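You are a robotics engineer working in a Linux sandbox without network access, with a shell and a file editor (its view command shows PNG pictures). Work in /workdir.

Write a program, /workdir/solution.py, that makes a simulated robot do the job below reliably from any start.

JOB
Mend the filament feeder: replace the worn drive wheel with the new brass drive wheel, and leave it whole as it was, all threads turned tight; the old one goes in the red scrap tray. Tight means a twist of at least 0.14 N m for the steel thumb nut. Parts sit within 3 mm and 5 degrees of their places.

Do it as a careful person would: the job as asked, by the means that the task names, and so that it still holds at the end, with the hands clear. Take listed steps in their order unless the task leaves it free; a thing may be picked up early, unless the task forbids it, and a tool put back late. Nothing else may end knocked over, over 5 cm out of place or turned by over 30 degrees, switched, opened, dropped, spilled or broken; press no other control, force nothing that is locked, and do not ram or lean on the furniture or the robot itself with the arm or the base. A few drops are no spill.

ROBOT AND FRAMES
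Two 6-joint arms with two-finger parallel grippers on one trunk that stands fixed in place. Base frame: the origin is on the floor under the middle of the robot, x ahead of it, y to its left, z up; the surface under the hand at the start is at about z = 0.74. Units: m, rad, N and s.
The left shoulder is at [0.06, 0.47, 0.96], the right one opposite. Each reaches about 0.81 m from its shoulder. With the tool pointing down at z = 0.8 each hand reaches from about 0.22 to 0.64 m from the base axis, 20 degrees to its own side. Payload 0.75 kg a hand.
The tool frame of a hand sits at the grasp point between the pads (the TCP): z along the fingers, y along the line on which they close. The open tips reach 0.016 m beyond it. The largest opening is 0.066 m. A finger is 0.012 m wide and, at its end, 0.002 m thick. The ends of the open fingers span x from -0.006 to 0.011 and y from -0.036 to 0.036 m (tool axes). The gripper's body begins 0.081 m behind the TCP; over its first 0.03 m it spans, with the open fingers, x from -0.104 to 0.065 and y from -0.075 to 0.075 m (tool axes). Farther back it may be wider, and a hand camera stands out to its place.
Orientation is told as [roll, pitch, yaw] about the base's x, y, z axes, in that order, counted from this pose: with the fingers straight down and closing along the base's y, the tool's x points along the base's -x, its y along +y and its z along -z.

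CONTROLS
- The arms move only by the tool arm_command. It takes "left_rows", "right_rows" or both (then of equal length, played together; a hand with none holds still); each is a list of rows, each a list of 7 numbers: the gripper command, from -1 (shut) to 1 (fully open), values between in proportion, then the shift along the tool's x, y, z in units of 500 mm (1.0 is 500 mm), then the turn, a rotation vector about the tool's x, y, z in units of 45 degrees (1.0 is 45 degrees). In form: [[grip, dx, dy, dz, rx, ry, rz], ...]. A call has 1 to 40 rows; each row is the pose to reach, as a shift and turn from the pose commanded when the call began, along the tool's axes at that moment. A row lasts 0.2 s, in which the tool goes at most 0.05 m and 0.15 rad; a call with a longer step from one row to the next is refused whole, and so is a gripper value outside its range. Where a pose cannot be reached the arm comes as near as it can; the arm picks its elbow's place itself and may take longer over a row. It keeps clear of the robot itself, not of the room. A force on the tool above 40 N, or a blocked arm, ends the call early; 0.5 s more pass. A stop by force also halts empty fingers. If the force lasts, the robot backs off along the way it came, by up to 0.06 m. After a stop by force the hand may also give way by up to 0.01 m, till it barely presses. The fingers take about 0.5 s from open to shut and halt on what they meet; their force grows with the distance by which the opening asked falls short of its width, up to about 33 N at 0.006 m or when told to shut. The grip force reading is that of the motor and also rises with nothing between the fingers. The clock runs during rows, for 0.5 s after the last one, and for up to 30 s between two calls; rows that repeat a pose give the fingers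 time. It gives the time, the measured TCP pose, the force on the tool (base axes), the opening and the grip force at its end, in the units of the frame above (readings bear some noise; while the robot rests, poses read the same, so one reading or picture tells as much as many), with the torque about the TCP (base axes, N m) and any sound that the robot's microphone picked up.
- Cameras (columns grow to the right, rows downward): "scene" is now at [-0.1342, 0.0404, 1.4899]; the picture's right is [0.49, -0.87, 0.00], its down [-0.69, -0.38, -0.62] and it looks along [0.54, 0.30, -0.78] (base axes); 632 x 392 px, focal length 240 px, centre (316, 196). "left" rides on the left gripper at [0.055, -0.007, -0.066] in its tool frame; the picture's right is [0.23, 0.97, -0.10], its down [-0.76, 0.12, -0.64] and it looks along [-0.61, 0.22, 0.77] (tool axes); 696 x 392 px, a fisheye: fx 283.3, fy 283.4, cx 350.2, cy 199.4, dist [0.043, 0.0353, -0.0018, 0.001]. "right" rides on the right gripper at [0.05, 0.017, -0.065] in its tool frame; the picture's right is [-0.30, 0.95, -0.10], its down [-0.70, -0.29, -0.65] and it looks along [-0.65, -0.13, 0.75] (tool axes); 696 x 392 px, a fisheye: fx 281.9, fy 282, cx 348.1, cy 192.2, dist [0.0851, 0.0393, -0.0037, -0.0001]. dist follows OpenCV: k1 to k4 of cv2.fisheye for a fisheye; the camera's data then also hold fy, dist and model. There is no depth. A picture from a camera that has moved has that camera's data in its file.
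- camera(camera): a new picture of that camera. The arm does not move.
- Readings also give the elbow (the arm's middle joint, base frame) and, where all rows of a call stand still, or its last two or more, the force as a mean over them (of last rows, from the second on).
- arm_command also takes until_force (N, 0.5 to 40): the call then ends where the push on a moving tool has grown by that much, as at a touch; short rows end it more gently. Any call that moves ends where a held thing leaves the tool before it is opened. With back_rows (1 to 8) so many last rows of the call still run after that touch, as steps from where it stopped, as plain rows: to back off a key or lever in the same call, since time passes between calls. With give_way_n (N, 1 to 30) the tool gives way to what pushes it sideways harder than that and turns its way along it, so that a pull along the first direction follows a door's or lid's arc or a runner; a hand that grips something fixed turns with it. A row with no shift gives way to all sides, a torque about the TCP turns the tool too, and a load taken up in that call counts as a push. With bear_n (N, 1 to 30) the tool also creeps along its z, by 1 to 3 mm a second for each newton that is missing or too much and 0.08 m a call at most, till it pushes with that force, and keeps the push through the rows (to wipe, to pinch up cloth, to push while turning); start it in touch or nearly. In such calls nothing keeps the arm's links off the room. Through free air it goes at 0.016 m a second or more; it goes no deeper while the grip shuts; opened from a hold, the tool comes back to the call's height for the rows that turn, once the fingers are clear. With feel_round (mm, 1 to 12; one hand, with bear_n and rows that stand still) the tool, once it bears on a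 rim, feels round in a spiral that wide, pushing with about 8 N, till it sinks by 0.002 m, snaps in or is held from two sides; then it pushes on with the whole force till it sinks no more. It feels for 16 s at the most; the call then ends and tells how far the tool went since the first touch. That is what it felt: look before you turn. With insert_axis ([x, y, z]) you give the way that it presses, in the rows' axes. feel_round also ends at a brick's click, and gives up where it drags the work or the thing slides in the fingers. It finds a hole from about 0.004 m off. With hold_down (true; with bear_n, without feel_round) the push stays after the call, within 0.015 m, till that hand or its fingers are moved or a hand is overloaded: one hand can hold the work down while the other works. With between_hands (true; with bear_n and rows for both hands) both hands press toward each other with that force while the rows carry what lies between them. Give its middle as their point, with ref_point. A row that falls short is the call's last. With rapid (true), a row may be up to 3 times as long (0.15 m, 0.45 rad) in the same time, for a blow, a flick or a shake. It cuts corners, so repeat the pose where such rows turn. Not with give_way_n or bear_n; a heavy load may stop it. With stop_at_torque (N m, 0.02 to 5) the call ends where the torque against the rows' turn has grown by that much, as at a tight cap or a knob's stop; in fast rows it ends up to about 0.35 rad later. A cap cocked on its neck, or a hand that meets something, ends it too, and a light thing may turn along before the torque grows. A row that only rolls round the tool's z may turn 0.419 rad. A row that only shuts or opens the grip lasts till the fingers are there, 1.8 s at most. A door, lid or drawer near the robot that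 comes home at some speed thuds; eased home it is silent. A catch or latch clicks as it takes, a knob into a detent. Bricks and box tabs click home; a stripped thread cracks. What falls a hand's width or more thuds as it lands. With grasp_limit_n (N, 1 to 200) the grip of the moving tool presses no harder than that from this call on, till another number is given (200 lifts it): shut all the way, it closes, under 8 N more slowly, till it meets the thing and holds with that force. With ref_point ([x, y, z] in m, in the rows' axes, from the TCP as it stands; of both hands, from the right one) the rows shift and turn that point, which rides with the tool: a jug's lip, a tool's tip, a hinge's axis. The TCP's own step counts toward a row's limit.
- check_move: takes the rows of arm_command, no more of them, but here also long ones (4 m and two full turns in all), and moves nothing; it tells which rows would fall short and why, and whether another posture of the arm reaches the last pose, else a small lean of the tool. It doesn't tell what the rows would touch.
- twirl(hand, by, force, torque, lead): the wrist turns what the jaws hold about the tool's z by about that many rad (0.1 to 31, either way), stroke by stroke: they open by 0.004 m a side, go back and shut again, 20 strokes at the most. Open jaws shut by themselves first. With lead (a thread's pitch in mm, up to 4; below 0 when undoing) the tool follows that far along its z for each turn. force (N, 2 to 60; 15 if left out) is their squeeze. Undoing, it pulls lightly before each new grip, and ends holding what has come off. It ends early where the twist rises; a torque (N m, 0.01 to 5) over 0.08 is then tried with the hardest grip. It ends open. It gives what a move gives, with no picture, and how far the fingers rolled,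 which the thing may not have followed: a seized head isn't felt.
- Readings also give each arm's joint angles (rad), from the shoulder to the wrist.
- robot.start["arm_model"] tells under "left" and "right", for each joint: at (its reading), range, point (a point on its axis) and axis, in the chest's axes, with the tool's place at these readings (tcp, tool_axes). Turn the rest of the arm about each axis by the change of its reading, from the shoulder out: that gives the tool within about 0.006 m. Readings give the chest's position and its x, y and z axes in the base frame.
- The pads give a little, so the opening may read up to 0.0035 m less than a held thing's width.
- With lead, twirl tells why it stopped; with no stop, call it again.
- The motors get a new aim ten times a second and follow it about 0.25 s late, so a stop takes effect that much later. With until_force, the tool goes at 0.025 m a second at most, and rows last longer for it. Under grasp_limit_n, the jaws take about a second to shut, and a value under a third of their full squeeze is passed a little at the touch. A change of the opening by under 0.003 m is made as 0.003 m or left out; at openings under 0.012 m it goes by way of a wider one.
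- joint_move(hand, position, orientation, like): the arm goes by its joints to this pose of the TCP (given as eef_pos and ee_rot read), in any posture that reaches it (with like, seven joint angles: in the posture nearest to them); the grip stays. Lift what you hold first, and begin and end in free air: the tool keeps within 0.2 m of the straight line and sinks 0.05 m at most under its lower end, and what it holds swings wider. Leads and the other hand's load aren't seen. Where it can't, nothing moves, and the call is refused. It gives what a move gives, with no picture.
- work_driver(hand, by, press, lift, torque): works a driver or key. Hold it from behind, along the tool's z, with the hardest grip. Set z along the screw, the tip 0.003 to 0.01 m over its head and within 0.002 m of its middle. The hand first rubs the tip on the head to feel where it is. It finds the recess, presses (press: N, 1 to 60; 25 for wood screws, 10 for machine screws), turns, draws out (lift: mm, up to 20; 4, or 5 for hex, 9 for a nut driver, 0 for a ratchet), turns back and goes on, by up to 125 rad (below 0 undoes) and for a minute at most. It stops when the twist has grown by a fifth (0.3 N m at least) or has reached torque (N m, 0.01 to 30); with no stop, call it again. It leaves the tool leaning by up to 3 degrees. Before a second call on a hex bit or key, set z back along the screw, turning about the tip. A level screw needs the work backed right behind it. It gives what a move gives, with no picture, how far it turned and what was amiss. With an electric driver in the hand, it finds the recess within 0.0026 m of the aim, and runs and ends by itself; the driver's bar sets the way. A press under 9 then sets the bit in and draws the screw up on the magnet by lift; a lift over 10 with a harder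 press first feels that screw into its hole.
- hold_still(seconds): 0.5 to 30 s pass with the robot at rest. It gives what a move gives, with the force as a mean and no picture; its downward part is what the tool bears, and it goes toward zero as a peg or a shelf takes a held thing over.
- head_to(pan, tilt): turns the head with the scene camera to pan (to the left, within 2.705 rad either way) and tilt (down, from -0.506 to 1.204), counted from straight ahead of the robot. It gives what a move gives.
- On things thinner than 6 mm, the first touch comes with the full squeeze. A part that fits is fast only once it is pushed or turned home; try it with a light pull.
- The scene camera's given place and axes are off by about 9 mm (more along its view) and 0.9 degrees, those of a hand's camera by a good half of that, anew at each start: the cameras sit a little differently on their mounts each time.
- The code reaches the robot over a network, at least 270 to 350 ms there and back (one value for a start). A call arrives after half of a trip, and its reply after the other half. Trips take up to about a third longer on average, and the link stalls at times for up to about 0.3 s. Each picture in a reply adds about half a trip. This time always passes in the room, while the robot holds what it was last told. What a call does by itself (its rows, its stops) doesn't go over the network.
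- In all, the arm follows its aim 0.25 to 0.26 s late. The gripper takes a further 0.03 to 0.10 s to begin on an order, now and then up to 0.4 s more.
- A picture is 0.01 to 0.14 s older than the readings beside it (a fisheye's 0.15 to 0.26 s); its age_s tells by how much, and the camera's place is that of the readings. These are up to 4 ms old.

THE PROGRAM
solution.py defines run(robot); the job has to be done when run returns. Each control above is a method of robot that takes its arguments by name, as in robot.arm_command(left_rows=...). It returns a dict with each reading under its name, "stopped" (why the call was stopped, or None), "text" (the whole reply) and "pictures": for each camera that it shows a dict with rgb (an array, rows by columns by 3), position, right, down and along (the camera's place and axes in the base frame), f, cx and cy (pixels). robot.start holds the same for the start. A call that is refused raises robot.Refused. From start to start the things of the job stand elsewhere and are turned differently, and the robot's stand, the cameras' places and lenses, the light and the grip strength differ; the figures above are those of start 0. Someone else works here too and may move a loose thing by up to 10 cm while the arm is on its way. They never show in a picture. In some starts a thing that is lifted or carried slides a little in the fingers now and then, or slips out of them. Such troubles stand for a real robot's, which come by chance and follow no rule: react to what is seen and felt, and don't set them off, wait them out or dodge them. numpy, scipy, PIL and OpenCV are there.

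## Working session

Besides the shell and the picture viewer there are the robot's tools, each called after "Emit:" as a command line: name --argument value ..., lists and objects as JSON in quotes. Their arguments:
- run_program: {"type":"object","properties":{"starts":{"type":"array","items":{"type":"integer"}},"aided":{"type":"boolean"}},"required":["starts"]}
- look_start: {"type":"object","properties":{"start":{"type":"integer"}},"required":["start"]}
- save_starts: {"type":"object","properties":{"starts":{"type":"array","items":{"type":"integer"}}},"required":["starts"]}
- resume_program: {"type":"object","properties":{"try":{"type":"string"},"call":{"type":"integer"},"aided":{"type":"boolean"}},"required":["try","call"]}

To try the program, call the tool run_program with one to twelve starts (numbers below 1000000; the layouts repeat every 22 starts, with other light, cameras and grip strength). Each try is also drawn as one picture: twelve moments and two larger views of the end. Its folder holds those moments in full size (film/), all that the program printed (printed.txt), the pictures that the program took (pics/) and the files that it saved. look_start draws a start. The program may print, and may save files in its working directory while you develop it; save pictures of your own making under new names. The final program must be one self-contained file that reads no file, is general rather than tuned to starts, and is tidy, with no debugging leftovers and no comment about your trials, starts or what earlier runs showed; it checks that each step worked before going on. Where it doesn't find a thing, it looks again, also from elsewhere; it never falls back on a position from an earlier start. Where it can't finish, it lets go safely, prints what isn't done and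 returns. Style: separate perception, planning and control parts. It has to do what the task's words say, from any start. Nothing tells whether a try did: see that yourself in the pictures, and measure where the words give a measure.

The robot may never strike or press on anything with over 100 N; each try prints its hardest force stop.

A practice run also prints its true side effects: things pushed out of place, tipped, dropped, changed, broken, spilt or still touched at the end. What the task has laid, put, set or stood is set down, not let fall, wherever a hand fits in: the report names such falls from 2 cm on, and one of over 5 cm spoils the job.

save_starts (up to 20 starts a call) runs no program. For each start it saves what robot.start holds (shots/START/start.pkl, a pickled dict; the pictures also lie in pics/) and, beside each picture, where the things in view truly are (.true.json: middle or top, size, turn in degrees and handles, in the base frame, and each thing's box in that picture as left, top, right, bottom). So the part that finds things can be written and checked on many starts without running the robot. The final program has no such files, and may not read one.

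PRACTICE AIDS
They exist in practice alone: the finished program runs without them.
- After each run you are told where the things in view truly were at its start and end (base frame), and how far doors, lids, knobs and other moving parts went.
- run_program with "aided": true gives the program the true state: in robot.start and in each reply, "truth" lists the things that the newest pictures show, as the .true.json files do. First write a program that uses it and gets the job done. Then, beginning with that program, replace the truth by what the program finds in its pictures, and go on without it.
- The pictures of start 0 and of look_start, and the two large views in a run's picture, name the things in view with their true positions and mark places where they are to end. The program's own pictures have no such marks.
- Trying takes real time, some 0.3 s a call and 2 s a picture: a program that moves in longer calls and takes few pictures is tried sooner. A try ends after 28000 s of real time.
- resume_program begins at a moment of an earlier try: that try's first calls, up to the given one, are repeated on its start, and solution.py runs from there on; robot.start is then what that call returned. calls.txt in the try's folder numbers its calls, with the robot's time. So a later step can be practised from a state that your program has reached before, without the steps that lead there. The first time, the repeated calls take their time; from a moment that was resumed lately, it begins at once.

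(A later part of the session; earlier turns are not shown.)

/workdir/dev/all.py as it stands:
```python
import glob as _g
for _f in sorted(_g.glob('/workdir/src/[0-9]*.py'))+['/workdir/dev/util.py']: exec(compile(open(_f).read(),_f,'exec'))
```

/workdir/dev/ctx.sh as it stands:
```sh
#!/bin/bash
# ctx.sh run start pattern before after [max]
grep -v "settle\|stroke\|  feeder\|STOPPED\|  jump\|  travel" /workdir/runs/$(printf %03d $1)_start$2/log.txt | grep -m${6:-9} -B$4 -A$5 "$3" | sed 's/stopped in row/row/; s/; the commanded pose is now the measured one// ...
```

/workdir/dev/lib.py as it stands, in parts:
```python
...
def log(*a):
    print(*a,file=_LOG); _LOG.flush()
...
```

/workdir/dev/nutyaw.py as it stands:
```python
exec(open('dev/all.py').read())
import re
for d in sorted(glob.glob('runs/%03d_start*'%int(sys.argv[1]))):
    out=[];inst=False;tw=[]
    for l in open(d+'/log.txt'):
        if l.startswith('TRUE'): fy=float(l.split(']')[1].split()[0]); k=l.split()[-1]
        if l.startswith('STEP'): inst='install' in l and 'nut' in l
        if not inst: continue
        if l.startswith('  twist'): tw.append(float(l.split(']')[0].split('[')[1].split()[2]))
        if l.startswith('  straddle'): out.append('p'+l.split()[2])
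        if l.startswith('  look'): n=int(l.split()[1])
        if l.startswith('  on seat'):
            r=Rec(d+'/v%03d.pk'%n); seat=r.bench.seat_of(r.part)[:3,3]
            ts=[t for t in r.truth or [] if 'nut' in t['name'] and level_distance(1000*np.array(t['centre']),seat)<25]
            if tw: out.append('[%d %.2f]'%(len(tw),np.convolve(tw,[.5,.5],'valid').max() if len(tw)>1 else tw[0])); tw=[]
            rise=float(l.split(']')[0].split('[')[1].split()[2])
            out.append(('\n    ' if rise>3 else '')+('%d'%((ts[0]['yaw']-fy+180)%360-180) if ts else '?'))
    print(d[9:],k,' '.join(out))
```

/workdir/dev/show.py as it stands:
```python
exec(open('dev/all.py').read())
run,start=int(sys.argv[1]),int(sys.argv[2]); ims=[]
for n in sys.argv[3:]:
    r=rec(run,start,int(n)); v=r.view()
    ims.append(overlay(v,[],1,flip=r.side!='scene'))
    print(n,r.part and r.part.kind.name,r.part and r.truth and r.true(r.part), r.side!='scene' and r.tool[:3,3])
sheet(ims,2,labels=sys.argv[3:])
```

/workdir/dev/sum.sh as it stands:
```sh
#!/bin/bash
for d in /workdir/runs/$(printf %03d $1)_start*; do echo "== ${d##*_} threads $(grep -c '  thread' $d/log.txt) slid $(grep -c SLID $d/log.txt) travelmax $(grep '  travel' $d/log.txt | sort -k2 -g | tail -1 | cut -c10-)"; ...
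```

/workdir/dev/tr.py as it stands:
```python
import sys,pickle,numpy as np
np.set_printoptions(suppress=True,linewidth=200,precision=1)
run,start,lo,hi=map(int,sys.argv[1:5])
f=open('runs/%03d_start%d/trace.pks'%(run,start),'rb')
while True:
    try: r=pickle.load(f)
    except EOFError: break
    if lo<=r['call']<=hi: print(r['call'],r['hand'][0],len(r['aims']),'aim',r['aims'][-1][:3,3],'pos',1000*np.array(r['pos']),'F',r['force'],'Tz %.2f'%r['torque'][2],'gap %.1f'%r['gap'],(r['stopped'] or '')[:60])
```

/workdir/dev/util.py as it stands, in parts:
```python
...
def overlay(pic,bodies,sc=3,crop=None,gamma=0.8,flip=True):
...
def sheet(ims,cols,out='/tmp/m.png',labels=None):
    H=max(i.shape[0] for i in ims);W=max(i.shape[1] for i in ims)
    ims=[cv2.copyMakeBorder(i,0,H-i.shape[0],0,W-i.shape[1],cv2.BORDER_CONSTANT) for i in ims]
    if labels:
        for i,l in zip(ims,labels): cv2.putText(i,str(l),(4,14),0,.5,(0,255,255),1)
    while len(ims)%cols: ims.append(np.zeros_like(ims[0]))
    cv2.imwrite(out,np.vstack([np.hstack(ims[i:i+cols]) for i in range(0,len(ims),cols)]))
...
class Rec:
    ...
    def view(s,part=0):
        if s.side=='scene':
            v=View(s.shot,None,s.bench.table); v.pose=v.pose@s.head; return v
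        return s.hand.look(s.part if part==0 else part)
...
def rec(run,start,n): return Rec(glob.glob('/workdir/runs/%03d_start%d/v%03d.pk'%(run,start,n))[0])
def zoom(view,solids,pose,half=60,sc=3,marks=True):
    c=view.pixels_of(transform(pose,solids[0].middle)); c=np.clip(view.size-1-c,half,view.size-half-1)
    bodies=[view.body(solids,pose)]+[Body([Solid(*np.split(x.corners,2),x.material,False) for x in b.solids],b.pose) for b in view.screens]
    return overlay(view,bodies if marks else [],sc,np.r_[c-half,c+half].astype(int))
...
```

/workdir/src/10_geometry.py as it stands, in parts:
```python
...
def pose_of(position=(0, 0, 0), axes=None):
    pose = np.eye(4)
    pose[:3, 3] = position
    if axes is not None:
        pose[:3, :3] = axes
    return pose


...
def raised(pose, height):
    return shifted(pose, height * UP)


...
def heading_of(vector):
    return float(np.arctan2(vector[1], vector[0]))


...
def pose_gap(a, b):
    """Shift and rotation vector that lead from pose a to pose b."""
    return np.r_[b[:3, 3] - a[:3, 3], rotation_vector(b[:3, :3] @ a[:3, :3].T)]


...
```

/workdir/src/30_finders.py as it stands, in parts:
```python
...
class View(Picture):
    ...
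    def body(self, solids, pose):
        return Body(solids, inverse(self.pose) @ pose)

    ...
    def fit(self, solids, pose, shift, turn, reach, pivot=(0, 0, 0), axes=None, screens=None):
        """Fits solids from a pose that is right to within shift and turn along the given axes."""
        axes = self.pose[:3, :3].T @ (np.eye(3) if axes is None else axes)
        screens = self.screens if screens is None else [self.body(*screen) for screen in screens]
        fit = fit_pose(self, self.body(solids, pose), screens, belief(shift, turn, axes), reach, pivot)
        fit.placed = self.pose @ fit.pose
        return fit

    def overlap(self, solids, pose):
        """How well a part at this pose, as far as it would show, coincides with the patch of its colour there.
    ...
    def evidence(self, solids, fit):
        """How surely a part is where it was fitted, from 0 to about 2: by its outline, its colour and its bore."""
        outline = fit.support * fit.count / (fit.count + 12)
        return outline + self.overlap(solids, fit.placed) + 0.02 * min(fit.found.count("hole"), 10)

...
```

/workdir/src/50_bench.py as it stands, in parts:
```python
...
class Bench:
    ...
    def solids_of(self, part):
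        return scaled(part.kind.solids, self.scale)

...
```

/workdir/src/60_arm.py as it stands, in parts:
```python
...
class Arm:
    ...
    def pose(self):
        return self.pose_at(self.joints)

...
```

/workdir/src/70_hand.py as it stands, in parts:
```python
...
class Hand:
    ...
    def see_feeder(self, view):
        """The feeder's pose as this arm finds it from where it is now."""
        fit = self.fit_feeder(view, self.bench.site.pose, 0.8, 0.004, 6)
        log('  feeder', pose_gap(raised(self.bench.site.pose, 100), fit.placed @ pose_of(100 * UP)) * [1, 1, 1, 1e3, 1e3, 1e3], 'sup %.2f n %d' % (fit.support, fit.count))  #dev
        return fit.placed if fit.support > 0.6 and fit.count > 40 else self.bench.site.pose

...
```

Emit:
run_program --starts '[1,17,6,5,4,12,9,13]' --aided true

```text
start 1: the program ran to its end; ended at 1484 s after 699 calls; force stops 0; side effects: none; picture: runs/030_start1/film.png
truly, at the start (base frame, m): feeder cover middle [0.502, 0.141, 0.828], turned -88.0 degrees; steel thumb nut middle [0.501, 0.187, 0.839], turned -10.0 degrees; steel thumb nut middle [0.504, 0.095, 0.84], turned -89.0 degrees; red hand wheel middle [0.502, 0.141, 0.84], turned -88.0 degrees; scrap top [0.573, -0.032, 0.739], turned 72.0 degrees; red scrap tray middle [0.573, -0.032, 0.747], turned 72.0 degrees
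truly, at the end (base frame, m): feeder cover middle [0.503, 0.14, 0.828], turned -88.0 degrees; steel thumb nut middle [0.501, 0.187, 0.839], turned 148.0 degrees; steel thumb nut middle [0.504, 0.094, 0.839], turned -141.0 degrees; red hand wheel middle [0.502, 0.141, 0.84], turned -88.0 degrees; scrap top [0.573, -0.032, 0.739], turned 72.0 degrees
The feeder is whole again with the brass drive wheel, and the worn one is in the scrap tray.

start 17: the program ran to its end; ended at 1795 s after 833 calls; force stops 0; side effects: none; picture: runs/030_start17/film.png
truly, at the start (base frame, m): brass drive wheel middle [0.387, 0.054, 0.742], turned -7.0 degrees; feeder cover middle [0.525, 0.139, 0.822], turned -91.0 degrees; steel thumb nut middle [0.526, 0.184, 0.832], turned -91.0 degrees; steel thumb nut middle [0.524, 0.095, 0.832], turned -91.0 degrees; red hand wheel middle [0.525, 0.139, 0.833], turned -91.0 degrees; worn drive wheel middle [0.525, 0.139, 0.792], turned -91.0 degrees; scrap top [0.466, -0.153, 0.736], turned 78.0 degrees; red scrap tray middle [0.466, -0.153, 0.745], turned 78.0 degrees; leaflet middle [0.724, 0.064, 0.873], turned -90.0 degrees
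truly, at the end (base frame, m): feeder cover middle [0.525, 0.139, 0.822], turned -92.0 degrees; steel thumb nut middle [0.526, 0.184, 0.832], turned -119.0 degrees; steel thumb nut middle [0.524, 0.095, 0.832], turned -87.0 degrees; red hand wheel middle [0.525, 0.139, 0.833], turned -92.0 degrees; worn drive wheel middle [0.469, -0.151, 0.746], turned -120.0 degrees; scrap top [0.466, -0.153, 0.736], turned 78.0 degrees; red scrap tray middle [0.466, -0.153, 0.745], turned 78.0 degrees
The feeder is whole again with the brass drive wheel, and the worn one is in the scrap tray.

start 6: the program ran to its end; ended at 1616 s after 739 calls; force stops 0; side effects: none; picture: runs/030_start6/film.png
truly, at the start (base frame, m): brass drive wheel middle [0.435, 0.005, 0.743], turned -95.0 degrees; white gear middle [0.496, 0.095, 0.811], turned -85.0 degrees; feeder cover middle [0.496, 0.095, 0.823], turned -85.0 degrees; steel thumb nut middle [0.492, 0.139, 0.834], turned 127.0 degrees; steel thumb nut middle [0.501, 0.05, 0.833], turned -85.0 degrees; red hand wheel middle [0.496, 0.095, 0.834], turned -85.0 degrees; worn drive wheel middle [0.496, 0.095, 0.793], turned -85.0 degrees; scrap top [0.409, -0.256, 0.736], turned 69.0 degrees; red scrap tray middle [0.409, -0.256, 0.745], turned 69.0 degrees
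truly, at the end (base frame, m): brass drive wheel middle [0.497, 0.095, 0.793], turned -135.0 degrees; white gear middle [0.497, 0.095, 0.811], turned -77.0 degrees; feeder cover middle [0.497, 0.095, 0.823], turned -85.0 degrees; steel thumb nut middle [0.492, 0.139, 0.833], turned -82.0 degrees; steel thumb nut middle [0.501, 0.05, 0.833], turned -132.0 degrees; red hand wheel middle [0.496, 0.095, 0.834], turned -87.0 degrees; worn drive wheel middle [0.433, -0.275, 0.747], turned -93.0 degrees; scrap top [0.413, -0.263, 0.736], turned 68.0 degrees; red scrap tray middle [0.413, -0.263, 0.745], turned 68.0 degrees
The feeder is whole again with the brass drive wheel, and the worn one is in the scrap tray.

start 5: the program ran to its end; ended at 1559 s after 726 calls; force stops 0; side effects: none; picture: runs/030_start5/film.png
truly, at the start (base frame, m): brass drive wheel middle [0.609, 0.045, 0.754], turned 58.0 degrees; white gear middle [0.569, 0.221, 0.826], turned -84.0 degrees; feeder cover middle [0.569, 0.221, 0.839], turned -84.0 degrees; steel thumb nut middle [0.565, 0.268, 0.85], turned 52.0 degrees; steel thumb nut middle [0.574, 0.173, 0.851], turned -35.0 degrees; red hand wheel middle [0.569, 0.221, 0.851], turned -84.0 degrees; worn drive wheel middle [0.569, 0.221, 0.807], turned -84.0 degrees; scrap top [0.426, 0.185, 0.747], turned -51.0 degrees; red scrap tray middle [0.426, 0.185, 0.755], turned -51.0 degrees
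truly, at the end (base frame, m): feeder cover middle [0.57, 0.22, 0.839], turned -84.0 degrees; steel thumb nut middle [0.565, 0.268, 0.85], turned -169.0 degrees; steel thumb nut middle [0.574, 0.173, 0.85], turned -85.0 degrees; red hand wheel middle [0.569, 0.221, 0.851], turned -67.0 degrees; worn drive wheel middle [0.434, 0.187, 0.758], turned 24.0 degrees; scrap top [0.426, 0.185, 0.747], turned -51.0 degrees; red scrap tray middle [0.426, 0.185, 0.755], turned -51.0 degrees
The feeder is whole again with the brass drive wheel, and the worn one is in the scrap tray.

start 4: the program ran to its end; ended at 723 s after 313 calls; force stops 0; side effects: none; picture: runs/030_start4/film.png
truly, at the start (base frame, m): brass drive wheel middle [0.349, 0.005, 0.744], turned -87.0 degrees; feeder cover middle [0.489, 0.171, 0.829], turned -86.0 degrees; steel thumb nut middle [0.486, 0.218, 0.84], turned -86.0 degrees; steel thumb nut middle [0.492, 0.123, 0.84], turned 60.0 degrees; red hand wheel middle [0.489, 0.171, 0.841], turned -86.0 degrees; scrap top [0.49, -0.04, 0.737], turned -101.0 degrees; red scrap tray middle [0.49, -0.04, 0.746], turned -101.0 degrees; leaflet middle [0.674, 0.253, 0.862], turned -82.0 degrees
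truly, at the end (base frame, m): brass drive wheel middle [0.489, 0.17, 0.797], turned -112.0 degrees; white gear middle [0.489, 0.17, 0.816], turned -86.0 degrees; feeder cover middle [0.556, 0.261, 0.737], turned -86.0 degrees; steel thumb nut middle [0.395, 0.166, 0.74], turned -52.0 degrees; steel thumb nut middle [0.492, 0.327, 0.74], turned -141.0 degrees; red hand wheel middle [0.424, 0.36, 0.74], turned -60.0 degrees; worn drive wheel middle [0.49, -0.033, 0.748], turned -111.0 degrees; scrap top [0.49, -0.04, 0.737], turned -101.0 degrees; leaflet middle [0.679, 0.253, 0.862], turned -83.0 degrees; red scrap tray middle [0.49, -0.04, 0.746], turned -101.0 degrees
Stopped because no hand gets at the place of the cover. Not done: fit the cover; fit the thumb nut; fit the thumb nut; fit the red hand wheel.

start 12: the program ran to its end; ended at 1463 s after 689 calls; force stops 0; side effects: none; picture: runs/030_start12/film.png
truly, at the start (base frame, m): brass drive wheel middle [0.363, -0.044, 0.747], turned 66.0 degrees; feeder cover middle [0.497, 0.141, 0.831], turned -84.0 degrees; steel thumb nut middle [0.492, 0.187, 0.842], turned -168.0 degrees; steel thumb nut middle [0.501, 0.094, 0.842], turned -84.0 degrees; red hand wheel middle [0.497, 0.141, 0.843], turned -84.0 degrees; scrap top [0.533, -0.039, 0.741], turned 23.0 degrees; leaflet middle [0.711, 0.21, 0.859], turned -90.0 degrees; red scrap tray middle [0.533, -0.039, 0.749], turned 23.0 degrees
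truly, at the end (base frame, m): brass drive wheel middle [0.497, 0.14, 0.8], turned 63.0 degrees; white gear middle [0.496, 0.14, 0.818], turned -84.0 degrees; feeder cover middle [0.496, 0.141, 0.831], turned -84.0 degrees; steel thumb nut middle [0.492, 0.187, 0.842], turned -53.0 degrees; steel thumb nut middle [0.501, 0.094, 0.842], turned -98.0 degrees; red hand wheel middle [0.497, 0.141, 0.843], turned -83.0 degrees; worn drive wheel middle [0.536, -0.037, 0.751], turned -106.0 degrees; scrap top [0.533, -0.039, 0.741], turned 23.0 degrees
The feeder is whole again with the brass drive wheel, and the worn one is in the scrap tray.

start 9: the program ran to its end; ended at 1648 s after 788 calls; force stops 0; side effects: none; picture: runs/030_start9/film.png
truly, at the start (base frame, m): brass drive wheel middle [0.43, 0.181, 0.744], turned -87.0 degrees; feeder cover middle [0.516, 0.094, 0.825], turned -89.0 degrees; steel thumb nut middle [0.515, 0.139, 0.835], turned -89.0 degrees; steel thumb nut middle [0.517, 0.049, 0.836], turned 89.0 degrees; red hand wheel middle [0.516, 0.094, 0.836], turned -89.0 degrees; scrap top [0.477, -0.214, 0.738], turned 51.0 degrees; red scrap tray middle [0.477, -0.214, 0.746], turned 51.0 degrees; leaflet middle [0.716, 0.051, 0.861], turned -100.0 degrees
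truly, at the end (base frame, m): brass drive wheel middle [0.516, 0.094, 0.795], turned -116.0 degrees; white gear middle [0.516, 0.094, 0.813], turned -100.0 degrees; feeder cover middle [0.516, 0.094, 0.825], turned -89.0 degrees; steel thumb nut middle [0.515, 0.139, 0.835], turned -102.0 degrees; steel thumb nut middle [0.517, 0.049, 0.835], turned -108.0 degrees; red hand wheel middle [0.516, 0.094, 0.836], turned -89.0 degrees; worn drive wheel middle [0.484, -0.209, 0.748], turned -139.0 degrees; scrap top [0.477, -0.214, 0.738], turned 51.0 degrees; red scrap tray middle [0.477, -0.214, 0.746], turned 51.0 degrees
The feeder is whole again with the brass drive wheel, and the worn one is in the scrap tray.

start 13: the program ran to its end; ended at 1295 s after 626 calls; force stops 0; side effects: none; picture: runs/030_start13/film.png
truly, at the start (base frame, m): brass drive wheel middle [0.46, -0.108, 0.744], turned 159.0 degrees; feeder cover middle [0.531, 0.185, 0.825], turned -88.0 degrees; steel thumb nut middle [0.529, 0.23, 0.836], turned 24.0 degrees; steel thumb nut middle [0.532, 0.14, 0.836], turned -52.0 degrees; red hand wheel middle [0.531, 0.185, 0.836], turned -88.0 degrees; scrap top [0.591, -0.066, 0.738], turned 142.0 degrees; leaflet middle [0.708, 0.278, 0.867], turned -97.0 degrees; red scrap tray middle [0.591, -0.066, 0.747], turned 142.0 degrees
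truly, at the end (base frame, m): feeder cover middle [0.531, 0.185, 0.825], turned -88.0 degrees; steel thumb nut middle [0.529, 0.23, 0.835], turned 161.0 degrees; steel thumb nut middle [0.532, 0.14, 0.835], turned 7.0 degrees; red hand wheel middle [0.531, 0.185, 0.836], turned -88.0 degrees; scrap top [0.591, -0.066, 0.738], turned 142.0 degrees; leaflet middle [0.708, 0.278, 0.867], turned -97.0 degrees
The feeder is whole again with the brass drive wheel, and the worn one is in the scrap tray.
```

```bash
cd /workdir && dev/sum.sh 30 | sed 's/ call [0-9]*$//' | uniq -c | cut -c1-150; cat > dev/tw.sh <<'E'
for d in /workdir/runs/$(printf %03d $1)_start*; do echo -n "${d##*_}: "; awk '/straddle/{p=$3} /  twist/{gsub(/[\[\]]/," "); s=s" "$4} /tighten/{printf "\n   p%s %s ->%s", p, $2, s; s=""}' $d/log.txt; echo; done | cut -c1-120
E
chmod +x dev/tw.sh; dev/tw.sh 30; python dev/nutyaw.py 30; dev/ctx.sh 30 4 'no hand gets' 22 1 1
```

```text
      1 == start1 threads 8 slid 0 travelmax 6.9
      1     install['brassdrive  the brass drive wheel did not sit down on its seat
      1 == start12 threads 6 slid 0 travelmax 5.6
      1 == start13 threads 7 slid 0 travelmax 6.7
      1 == start17 threads 10 slid 0 travelmax 4.8
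      1 == start4 threads 2 slid 1 travelmax 5.2
      1     lay_aside['cover']call  row 9 the held thing left the tool
      1     install['cover']call  the fingers did not close on the cover
      7     install['cover']call  no hand gets at the place of the cover
      1 == start5 threads 12 slid 2 travelmax 4.8
      1 == start6 threads 13 slid 1 travelmax 6.2
      1     scrap['worndrive  row 10 the force on the tool changed by as much as was asked; the commanded pose now lies on the row's line,
      1 == start9 threads 6 slid 0 travelmax 5.2
      1     scrap['worndrive  row 14 the held thing left the tool
start1: 
   p0.00 0.27 -> 0.33 0.29 0.34 0.27 0.29 0.21
   p0.15 0.25 -> 0.16 0.17 0.18 0.26 0.28 0.28 0.31 0.27 0.31 0.28 0.14
start12: 
   p0.00 0.21 -> 0.23 0.12 0.08 0.18 0.18 0.16 0.2 0.28 0.22 0.26 0.25
   p0.00 0.21 -> 0.2 -0.03
   p0.00 0.24 -> 0.32 0.26 0.3 0.25 0.25 0.21 0.22 0.04
   p0.15 0.21 -> 0.24 0.27 0.17 0.18 0.18 0.16 0.08
   p0.15 0.21 -> 0.2 0.14 0.13 0.1 0.07
   p0.15 0.30 -> 0.28 0.28 0.27 0.33 0.37
start13: 
   p0.00 0.12 -> 0.2 0.15 0.15 0.03
   p0.00 0.19 -> 0.12 0.07 0.11 0.18 0.27 0.21 0.2 0.23 0.23 0.24 0.18
   p0.00 0.23 -> 0.3 0.26 0.26 0.21 0.22 0.19 0.22 0.2 0.
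   p0.00 0.15 -> 0.22 0.18 0.13 0.12 -0.02
   p0.00 0.25 -> 0.07 0.1 0.08 0.19 0.18 0.26 0.3 0.3 0.23 0.28 0.24
start17: 
   p0.00 0.23 -> 0.27 0.28 0.22 0.25 0.21 0.2 0.19 0.18 0.11
   p0.15 0.21 -> 0.06 0.1 0.1 0.18 0.2 0.24 0.21 0.23 0.22 0.26 0.25
   p0.15 0.21 -> 0.06 0.09 0.02 0.17 0.21 0.23 0.23 0.2 0.24 0.22 0.21
   p0.15 0.21 -> 0.18 0.18 0.21 0.15 0.22 0.18 0.12 0.04
start4: 
start5: 
   p0.00 0.25 -> 0.29 0.31 0.28 0.22 0.21 0.28 0.22 0.23 0.16
   p0.22 0.18 -> 0.27 0.18 0.22 0.23 0.16 0.25 0.16 0.17 0.16 0.19 0.21
   p0.22 0.24 -> 0.16 0.19 0.14 0.13 0.17 0.22 0.23 0.26 0.27 0.3 0.29
start6: 
   p0.00 0.26 -> 0.16 0.23 0.29 0.3 0.31 0.29 0.24 0.24 0.3 0.3 0.28
   p0.30 0.23 -> 0.25 0.3 0.23 0.2 0.18 0.16
start9: 
   p0.00 0.29 -> 0.21 0.26 0.28 0.32 0.36
   p0.38 0.21 -> 0.25 0.26 0.26 0.26 0.22 0.26 0.17 0.21 0.21 0.13
   p0.38 0.21 -> 0.25 0.25 0.23 0.26 0.22 0.16 0.2 0.16 0.12
   p0.38 0.26 -> 0.14 0.07 0.15 0.16 0.21 0.27 0.21 0.31 0.3 0.27 0.21
start1 0.958 
    -25 p0.00 -123 p0.00 [6 0.32] -124 
    58 p0.15 -49 p0.15 [11 0.30] -53
start12 0.975 
    161 p0.00 32 p0.00 [21 0.29] 31 
    123 p0.15 -7 p0.15 [17 0.35] -14
start13 0.932 
    -46 p0.00 -109 p0.00 [24 0.28] -111 
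    -180 p0.00 96 p0.00 [16 0.30] 95
start17 0.924 
    105 p0.00 -27 p0.00 [9 0.28] -28 
    131 p0.15 12 p0.15 [30 0.26] 4
start4 0.992 
start5 0.992 
    -19 p0.00 -84 p0.00 [9 0.30] -85 
    71 p0.22 3 p0.22 [22 0.29] -1
start6 0.932 
    151 p0.00 11 p0.00 [11 0.30] 3 
    118 p0.30 -46 p0.30 [6 0.28] -47
start9 0.932 
    106 p0.00 -12 p0.00 [5 0.34] -14 
    167 p0.38 -17 p0.38 [30 0.30] -19
 fetch loose tilt 0.00 lean 0.00
 look 36 left call 272 t 624 true [411. 55. 741.] tilt 0
 cand *[412. 56. 732.] t0 s0.89/101 e2.07 | [412. 56. 732.] t0 s0.85/97 e1.91 | [412. 56. 750.] t146 s0.52/48 e1.37
 closing white gear [-0.46 0.53 -0.39] lean 0.00 roll -0.09 slack 55
 gripped white gear gap 32.4 [-0.88 1.05 -0.32]
 look 37 left call 280 t 642 true [488. 170. 861.] tilt 2
 hold [ 0.8 -0.2 1.2 0.4 18.5 -0.1] [1.94 1.64 1.89 1.89 1.88 1.88] 
 thread (0, 0) [-0.08 0.21 -9.36] [0.1 1.7 2.2] lean 0.01 slack 75
 seated [0.25 0.82 1.29] [-2.1 2.7 11.5]
 look 38 left call 289 t 659 true [489. 170. 816.] tilt 0
 on seat white gear [0.33 0.1 0.26] sup 0.94 n 75 e 1.72 lean 0.00 roll 0.63
STEP install ['cover'] call 289
 fetch loose tilt 0.00 lean 0.00
 look 39 left call 292 t 667 true [538. 264. 741.] tilt 172
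 cand [537. 265. 736.] t0 s0.84/118 e1.89 | *[537. 265. 736.] t0 s0.73/103 e1.87 | [537. 262. 734.] t0 s0.74/103 e1.73
 closing cover [ 0.12 -0.1 -0.62] lean 0.09 roll 1.10 slack 97
MISHAP the fingers did not close on the cover call 295
STEP install ['cover'] call 298
 fetch loose tilt 0.00 lean 0.00
 look 40 left call 302 t 699 true [557. 261. 737.] tilt 180
 cand [555. 263. 733.] t0 s1.00/121 e2.10 | *[536. 259. 736.] t0 s0.05/7 e0.60
 fetch loose tilt 0.00 lean 0.00
MISHAP no hand gets at the place of the cover call 302
STEP install ['cover'] call 305
```

View /workdir/runs/030_start4/film.png

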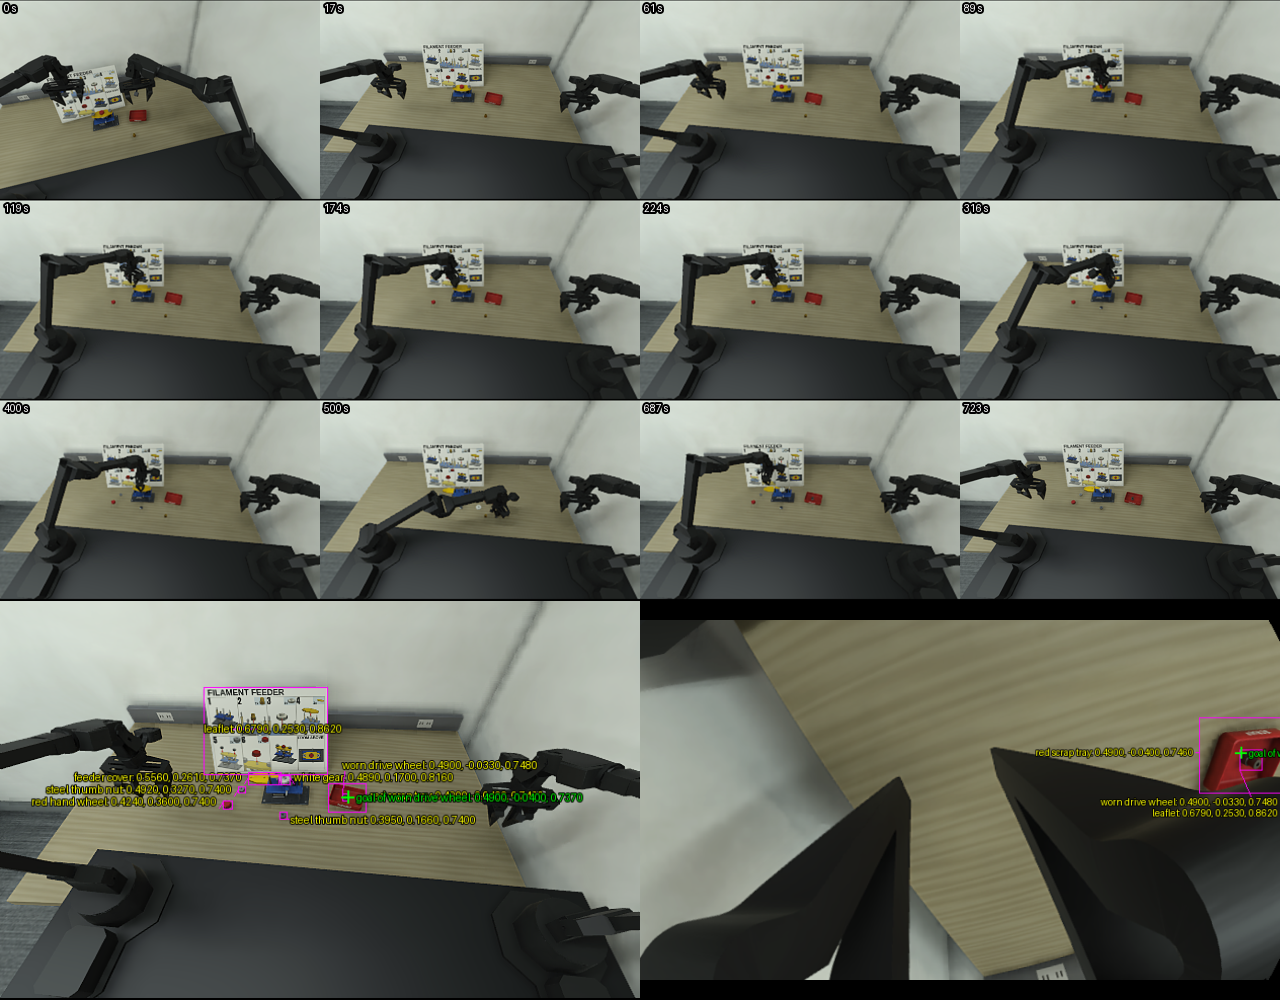

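```bash
cd /workdir && dev/ctx.sh 30 4 'MISHAP.*held thing left' 3 14 1; python dev/show.py 30 4 39 40; python dev/tr.py 30 4 292 298 | cut -c1-130; cat dev/e18.py; cat dev/gmap.py
```

```text
 closing cover [ 0.43 0.64 -0.07] lean 0.00 roll 0.89 slack 70
 gripped cover gap 48.9 [ 0.54 0.91 -0.1 ]
 pull 8 6.5 [-0.1 0.1 -3.1] gap 48.9
MISHAP a move was stopped (row 9 the held thing left the tool) call 177
STEP lay_aside ['cover'] call 180
 look 21 left call 184 t 419 true [538. 264. 741.] tilt 172
 maybe [[540.0, 265.0, 733.0], [515.0, 267.0, 787.0]]
 look 22 left call 186 t 426 true [538. 264. 741.] tilt 172
 cand [537. 265. 739.] t0 s0.89/136 e1.98 | [535. 261. 735.] t0 s0.58/90 e1.53
STEP lay_aside ['white gear'] call 186
 look 23 left call 189 t 435 true [489. 171. 816.] tilt 0
 on seat white gear [0.1 0.27 0.29] sup 0.91 n 74 e 1.66 lean 0.00 roll 0.63
 closing white gear [-0.48 0.38 -0.1 ] lean 0.00 roll 0.63 slack 72
 gripped white gear gap 32.7 [ 0.06 -0.07 -0.15]
 pull 8 7.7 [ 0.5 0.1 -2.5] gap 32.7
 look 24 left call 199 t 456 true [409. 56. 773.] tilt 0
 hold [ 0.7 0. -0.2 1.5 -0.3 -0.6] [2.1 1.61 1.91 1.9 1.93 1.93] 
 down [ 0.44 -0.54 -0.47] [-5.2 6.5 3.3]
39 cover [(array([537.57, 264.21, 741.26]), 172)] [538.35 263.2  788.49]
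40 cover [(array([556.55, 261.1 , 737.26]), 180)] [535.5  266.21 787.27]
293 l 4 aim [541.7 259.9 803.5] pos [535.8 262.6 789.2] F [-0.6 -0.3 -0.5] Tz 0.01 gap 61.6 
294 l 9 aim [542.3 260.  769.8] pos [535.8 262.9 755. ] F [ 1.4 -0.4 -1.1] Tz -0.01 gap 61.6 
295 l 2 aim [542.3 260.  769.8] pos [539.2 261.  765. ] F [-2.6  0.   8.6] Tz 0.07 gap 20.5 
296 l 2 aim [545.9 257.4 779.7] pos [540.6 260.2 769. ] F [-2.5 -0.2  5.3] Tz 0.02 gap 16.7 
297 l 2 aim [545.9 257.4 779.7] pos [540.9 260.7 769.2] F [0.5 0.5 0.5] Tz -0.02 gap 28.4 
298 l 15 aim [545.7 258.1 854.5] pos [540.8 260.6 839.7] F [ 1.2 -0.5 -0.1] Tz -0.05 gap 28.4 
def drops(robot):
    job=Job(robot); b=job.bench; rng=np.random.default_rng(int(abs(robot.start['left_eef_pos'][0])*1e4))
    for st in job.steps()[:8]:
        if not job.attempt(*st[1:]): return
    job.attempt(job.lay_aside,b.worn); hand=job.fitter.hand
    def drop(part):
        job.fetch(part,hand,hand.grasp_at(part,raised(b.seat_of(b.cover),30)),20)
        pose=next(job.rests_for(part,0,hand,[hand.hold])); p=pose[:3,3]+rng.uniform(50,80)*UP
        if rng.random()<0.5: p=b.site.pose[:3,3]+[rng.uniform(-30,20),rng.uniform(-70,70),150]
        hand.travel(pose_of(p,tool_axes(heading_of(p-hand.arm.shoulder),rng.uniform(0.2,0.7)))); hand.arm.grip(WIDEST); hand.held=None; part.place='lost'; part.pose=pose_of(np.r_[p[:2],b.table]); log('DROPPED',part.kind.name,p.round())
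    def regain(part):
        if part.place=='lost': job.search(part)
        if part.place=='feeder': return job.lay_aside(part)
        job.fetch(part,hand,hand.grasp_at(part,raised(b.seat_of(b.cover),30)),20); job.empty_hand()
    job.ATTEMPTS=3; parts=[b.knob,b.nuts[0],b.gear,b.worn,b.new,b.cover]
    for i in range(2):
        for part in list(parts):
            if not (job.attempt(drop,part) and job.attempt(regain,part)):
                log('GAVE UP',part.kind.name); parts.remove(part); job.attempt(job.stand_clear)
run=guarded(drops)
exec(open('dev/all.py').read())
import time
r=rec(28,1,31); b=r.bench; job=offline_job(1,b)
for q in b.parts: q.place='lost'
p=getattr(b,sys.argv[1]) if sys.argv[1]!='nut' else b.nuts[0]; tilt=float(sys.argv[2]); rng=np.random.default_rng(0); t0=time.time()
for x in range(650,380,-20):
    s=''
    for y in range(330,-100,-25):
        pose=pose_of((x,y,b.table),rotation(rng.uniform(0,6.3)*UP))@p.kind.resting(tilt,b.scale)
        if Room(b.things(),b.table,transform(pose,p.kind.corners*b.scale)).at(np.eye(4))[0]<-1: s+=' '; continue
        try:
            h,g=job.handiest(p,pose); s+=h.side[0].upper() if abs(g.hold[1,2])>.01 or angle_between(g.tool[:3,2],-UP)>.71 else h.side[0]
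        except Mishap: s+='#'
    print(x,s)
print(time.time()-t0)
```

View /tmp/m.png

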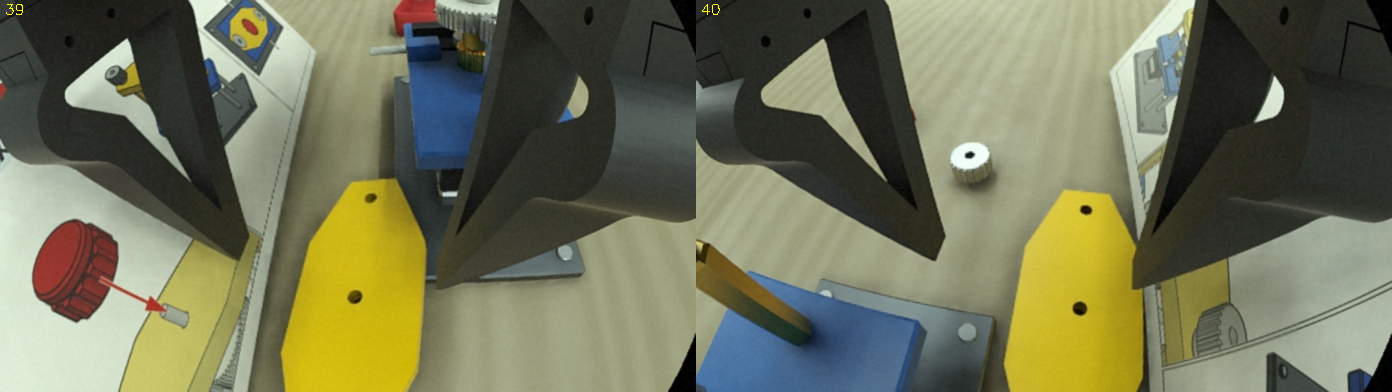

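```bash
cd /workdir && dev/ctx.sh 30 1 'did not sit down' 16 14 1; echo; dev/ctx.sh 30 6 'STEP scrap' 0 42 1 | grep -v "view\|site"; grep "  thread" runs/030_start{6,5,17}/log.txt | tr -s ' ' | cut -c10-120
```

```text
 fetch loose tilt 0.00 lean 0.00
 look 32 left call 270 t 602 true [582. 144. 746.] tilt 0
 cand *[582. 144. 736.] t0 s0.98/64 e2.04 | [582. 144. 736.] t0 s1.00/64 e1.95 | [580. 144. 758.] t180 s0.56/36 e1.34
 closing brass drive wheel [-0.57 -0.05 0.39] lean 0.32 roll -0.95 slack 25
 gripped brass drive wheel gap 12.6 [0.05 0.08 1.92]
 look 33 left call 278 t 619 true [502. 144. 862.] tilt 4
 hold [ -0.6 0.7 0.2 -24.3 -15.2 -3.2] [1.97 1.47 1.74 1.87 1.32 1.25] 
 thread (0, 0) [-0.05 0.01 -7.19] [ 0.6 -0.3 1.3] lean 0.14 slack 63
 seated [-0.02 -0.53 -0.47] [-0.7 -1. 5. ]
 look 34 left call 288 t 645 true [502. 143. 798.] tilt 0
 on seat brass drive wheel [ 0.06 -0.09 4.61] sup 0.70 n 31 e 1.30 lean 0.00 roll 0.83
 look 35 left call 290 t 648 true [502. 143. 798.] tilt 0
 on seat brass drive wheel [ 0.13 -0.08 4.64] sup 0.72 n 29 e 1.31 lean 0.00 roll 0.83
 closing brass drive wheel [-0.29 0.52 -0.05] lean 0.00 roll 0.83 slack 44
 gripped brass drive wheel gap 12.2 [ 0.67 0.58 -0.13]
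 pull 8 6.7 [ 0.2 -0.5 -2.5] gap 12.2
MISHAP the brass drive wheel did not sit down on its seat call 297
STEP install ['brass drive wheel'] call 299
 look 36 left call 301 t 668 true [503. 141. 859.] tilt 0
 hold [ 1.3 -0.5 1.3 -3.9 -41. -0.5] [2.01 1.43 1.86 1.86 1.93 1.48] 
 thread (0, 0) [-0.7 1.66 -9.46] [-1.2 1.2 0.6] lean 0.04 slack 38
 seated [0.06 2.26 2.95] [-1.6 1.6 14.3]
 look 37 left call 310 t 686 true [503. 142. 798.] tilt 0
 on seat brass drive wheel [ 0.49 -0. 1.88] sup 0.95 n 35 e 1.45 lean 0.00 roll 0.83
STEP install ['white gear'] call 310
 fetch loose tilt 0.00 lean 0.00
 look 38 left call 313 t 692 true [397. 40. 743.] tilt 0
 cand *[395. 41. 736.] t0 s0.71/67 e1.85 | [395. 41. 736.] t0 s0.70/66 e1.70 | [391. 43. 752.] t180 s0.46/51 e1.20
 closing white gear [-0.26 0.48 -1.45] lean 0.00 roll -0.17 slack 55
 gripped white gear gap 31.5 [0.39 0.24 0.31]
 look 39 left call 323 t 713 true [503. 144. 864.] tilt 1

STEP scrap ['worn drive wheel'] call 254
 look 25 left call 257 t 594 true [498. 98. 794.] tilt 0
 on seat worn drive wheel [-0.29 0.2 0.95] sup 1.00 n 48 e 1.78 lean 0.15 roll 0.49
 closing worn drive wheel [-0.79 -0.39 0.04] lean 0.15 roll 0.50 slack 44
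 gripped worn drive wheel gap 11.7 [0.48 0.91 0.15]
 pull 8 8.4 [ 1.8 -1.3 -2. ] gap 11.7
MISHAP a move was stopped (row 10 the force on the tool changed by as much as was asked; the commanded pose now lies on the row's line, as far along as the tool got) call
STEP scrap ['worn drive wheel'] call 265
 look 26 left call 269 t 616 true [498. 98. 794.] tilt 0
 on seat worn drive wheel [-0.12 0.19 1.07] sup 1.00 n 47 e 1.80 lean 0.15 roll 0.49
 closing worn drive wheel [ 0.28 -0.7 0.27] lean 0.15 roll 0.50 slack 45
 gripped worn drive wheel gap 11.7 [ 1.21 -0.19 0.34]
 pull 8 9.8 [ 1. -1.3 -2.6] gap 11.7
 fetch hand tilt 0.00 lean 0.00
 look 27 left call 276 t 632 true [395. -41. 774.] tilt 0
 hold [-0.1 -0. -0. 1. -9.4 0.1] [2.19 1.19 2. 2.02 2.02 1.34] 
 down [ 1.76 -3.07 2.38] [-3.1 4.9 0.2]
 fetch loose tilt 0.00 lean 0.00
 look 28 right call 283 t 651 
 look 29 right call 285 t 655 
 look 30 right call 287 t 659 
 look 31 right call 290 t 664 true [399. -44. 744.] tilt 0
 cand *[397. -43. 733.] t0 s0.95/74 e2.01 | [397. -43. 733.] t0 s0.96/76 e1.90 | [389. -49. 743.] t99 s0.49/31 e1.23
 closing worn drive wheel [-0.21 -0.35 -0.99] lean 0.00 roll 0.08 slack 55
 gripped worn drive wheel gap 12.0 [ 0.17 0.14 -1.08]
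 look 32 right call 298 t 680 true [ 430. -262. 794.] tilt 0
 hold [ -0.7 0.2 0.5 4. -22.5 0.4] [1.88 1.38 1.39 1.69 1.71 1.4 ] 
 red 24 20
 down [ 0.1 -0.4 -0.82] [-2.2 -1.6 6. ]
 look 33 right call 304 t 691 true [ 432. -271. 748.] tilt 0
 cand [ 431. -271. 737.] t0 s1.00/77 e1.96 | [ 429. -270. 758.] t180 s0.58/44 e1.31 | *[ 434. -270. 737.] t0 s0.64/49 e1.29
 red 23 21
STEP install ['brass drive wheel'] call 304
 fetch loose tilt 0.00 lean 0.00
 look 34 left call 307 t 702 true [436. 9. 744.] tilt 0
 cand *[434. 10. 733.] t0 s0.99/82 e2.14 | [434. 10. 733.] t0 s1.00/83 e2.02 | [427. 12. 742.] t99 s0.49/37 e1.30
 closing brass drive wheel [ 0.28 -0.3 0.22] lean 0.15 roll -0.49 slack 29
start6/log.txt: thread (0, 0) [ 0.51 0.63 -8.24] [2.5 1.2 1.8] lean 0.14 slack 44
start6/log.txt: thread (0, 0) [-0.34 0.22 -9.64] [-1.9 1.5 0.2] lean 0.10 slack 37
start6/log.txt: thread (0, 0) [ 1.02 -0.02 -9.76] [-1.2 0.4 0.5] lean 0.14 slack 35
start6/log.txt: thread (0, 0) [ 2.03 -1.16 0.3 ] [ 2.6 -0.6 11.5] lean 0.02 slack 39
start6/log.txt: thread (0, 0) [-0.23 0.11 -4.7 ] [-0.4 -0.9 12.1] lean 0.01 slack 44
start6/log.txt: thread (0, 0) [ 0.79 -1.27 0.79] [-4.5 3.8 7.9] lean 0.23 slack 28
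start6/log.txt: thread (0, 0) [ 2.42 -2.17 0.53] [-0.9 0.8 7.5] lean 0.25 slack 31
start6/log.txt: thread (0, 0) [ 1.03 -0.95 -0.67] [-7. 6.3 9.4] lean 0.28 slack 38
start6/log.txt: thread (-1.3, 0) [ 0.99 -1.6 -1.03] [-5.5 3.7 8.7] lean 0.46 slack 75
start6/log.txt: thread (0, 1.3) [ 2.96 -0.4 -0.92] [-0.3 1.2 7. ] lean 0.50 slack 84
start6/log.txt: thread (0, -1.3) [ 1.21 0.36 -3.66] [ 0.1 1.5 10.7] lean 0.51 slack 87
start6/log.txt: thread (0, 0) [ 2.19 -2.07 1.27] [ 0.7 -0.7 14.4] lean 0.10 slack 34
start6/log.txt: thread (0, 0) [-0.29 -0. -6.2 ] [-0.2 0.1 5.8] lean 0.10 slack 35
start5/log.txt: thread (0, 0) [ 1.95 -1.17 3.6 ] [-0.7 -0.4 10.8] lean 0.02 slack 25
start5/log.txt: thread (0, 0) [-0.01 1.19 -7.39] [1.7 0.5 1.8] lean 0.02 slack 23
start5/log.txt: thread (0, 0) [ 0.4 -0.17 -8.31] [-0.1 0. 1.8] lean 0.10 slack 44
start5/log.txt: thread (0, 0) [ 0.41 -0.56 -8.03] [1.1 0.3 1.7] lean 0.06 slack 29
start5/log.txt: thread (0, 0) [ 2.98 -1.69 -0.01] [ 2.5 -1.2 11.6] lean 0.01 slack 40
start5/log.txt: thread (0, 0) [ 0.14 -0.36 -4.28] [ 1.9 -0.6 10.7] lean 0.01 slack 44
start5/log.txt: thread (0, 0) [ 0.89 -0.43 -0.81] [-5.1 3.8 8.5] lean 0.22 slack 39
start5/log.txt: thread (0, 0) [ 0.61 0.12 -5.07] [-0.7 0. 10.6] lean 0.31 slack 58
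start5/log.txt: thread (0, 0) [0.62 0.1 0.83] [-3.4 1.8 12. ] lean 0.05 slack 31
start5/log.txt: thread (0, 0) [-0.11 -0.29 0.04] [-2.9 1.3 13. ] lean 0.05 slack 31
start5/log.txt: thread (0, 0) [ 0.87 -0.63 0.87] [-2.2 -0.3 11.4] lean 0.05 slack 32
start5/log.txt: thread (1.3, 0) [-0.39 0.16 -6.37] [ 1.3 -0.1 4.9] lean 0.06 slack 34
start17/log.txt: thread (0, 0) [ 0.75 -0.27 -6.43] [ 0.4 -0.9 1.9] lean 0.00 slack 31
start17/log.txt: thread (0, 0) [ 0.89 -0.36 -0.36] [-1.9 1.1 11.8] lean 0.06 slack 41
start17/log.txt: thread (0, 0) [-0.04 0.08 -8.21] [ 1. -1.3 2.5] lean 0.06 slack 41
start17/log.txt: thread (0, 0) [ 0.35 -0.03 -9.32] [ 1.5 -1.7 1.7] lean 0.01 slack 30
start17/log.txt: thread (0, 0) [ 0.63 -0.44 -3.51] [1.4 0.9 7.3] lean 0.01 slack 49
start17/log.txt: thread (0, 0) [ 2.7 -1.8 0.29] [ 0.8 -0.2 10.1] lean 0.14 slack 32
start17/log.txt: thread (0, 0) [ 2.17 -1.8 -0.02] [-5.4 4.8 6.6] lean 0.14 slack 31
start17/log.txt: thread (0, 0) [ 2.72 -1.36 -0.34] [ 2.5 -2. 11.1] lean 0.14 slack 31
start17/log.txt: thread (1.3, 0) [ 0.36 0.13 -3.35] [ 3.1 -2. 11.2] lean 0.14 slack 33
start17/log.txt: thread (0, 0) [ 0.25 -0.56 -5.74] [-2.2 0.9 4.2] lean 0.04 slack 36
```

```bash
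cd /workdir && cat > /tmp/t.py <<'E'
exec(open('dev/all.py').read())
ims=[]
for n in (34,37):
    r=rec(30,1,n); v=r.view(); S=r.bench.solids_of(r.part); seat=r.hand.see_feeder(v)@pose_of(r.bench.scale*r.part.seat)
    for rise in (0,5):
        f=v.fit(S,raised(seat,rise),(.4,.4,3),.01,8); print(n,rise,pose_gap(seat,f.placed)[:3],f.support,f.count,v.overlap(S,f.placed),v.evidence(S,f)); ims.append(zoom(v,S,f.placed,43,4))
sheet(ims,4,'/tmp/m1.png')
r=rec(30,6,32); t=r.bench.tray; print(t.pose[:3,3],t.size,np.degrees(heading_of(t.pose[:3,0])))
v=r.view(); a=overlay(v,[v.body(t.solids,t.pose)],1)
for n in range(3,9):
    q=rec(30,6,n)
    if q.side=='scene': b=overlay(q.view(),[],1,flip=False); break
sheet([a,b],2,'/tmp/m2.png')
sheet([cv2.imread('/tmp/m1.png'),cv2.imread('/tmp/m2.png')],1)
E
python /tmp/t.py
```

```text
  feeder [-1.47  0.52 -0.58  3.2   6.33 -2.18] sup 0.98 n 176
34 0 [0.02 0.11 1.12] 0.6829268292682927 28 0.8014981273408239 1.279546907828629
34 5 [ 0.06 -0.09  4.61] 0.7045454545454546 31 0.7910447761194029 1.2989728945126378
  feeder [-0.    0.04 -0.65  2.31  1.31  0.15] sup 0.98 n 187
37 0 [ 0.49 -0.    1.88] 0.9459459459459459 35 0.7415730337078652 1.4460008657952717
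37 5 [0.44 0.14 2.47] 0.8461538461538461 33 0.7350746268656716 1.3555874473784921
[ 429.2  -264.4   733.31] [103.72  80.95] 71.56505555723612
```

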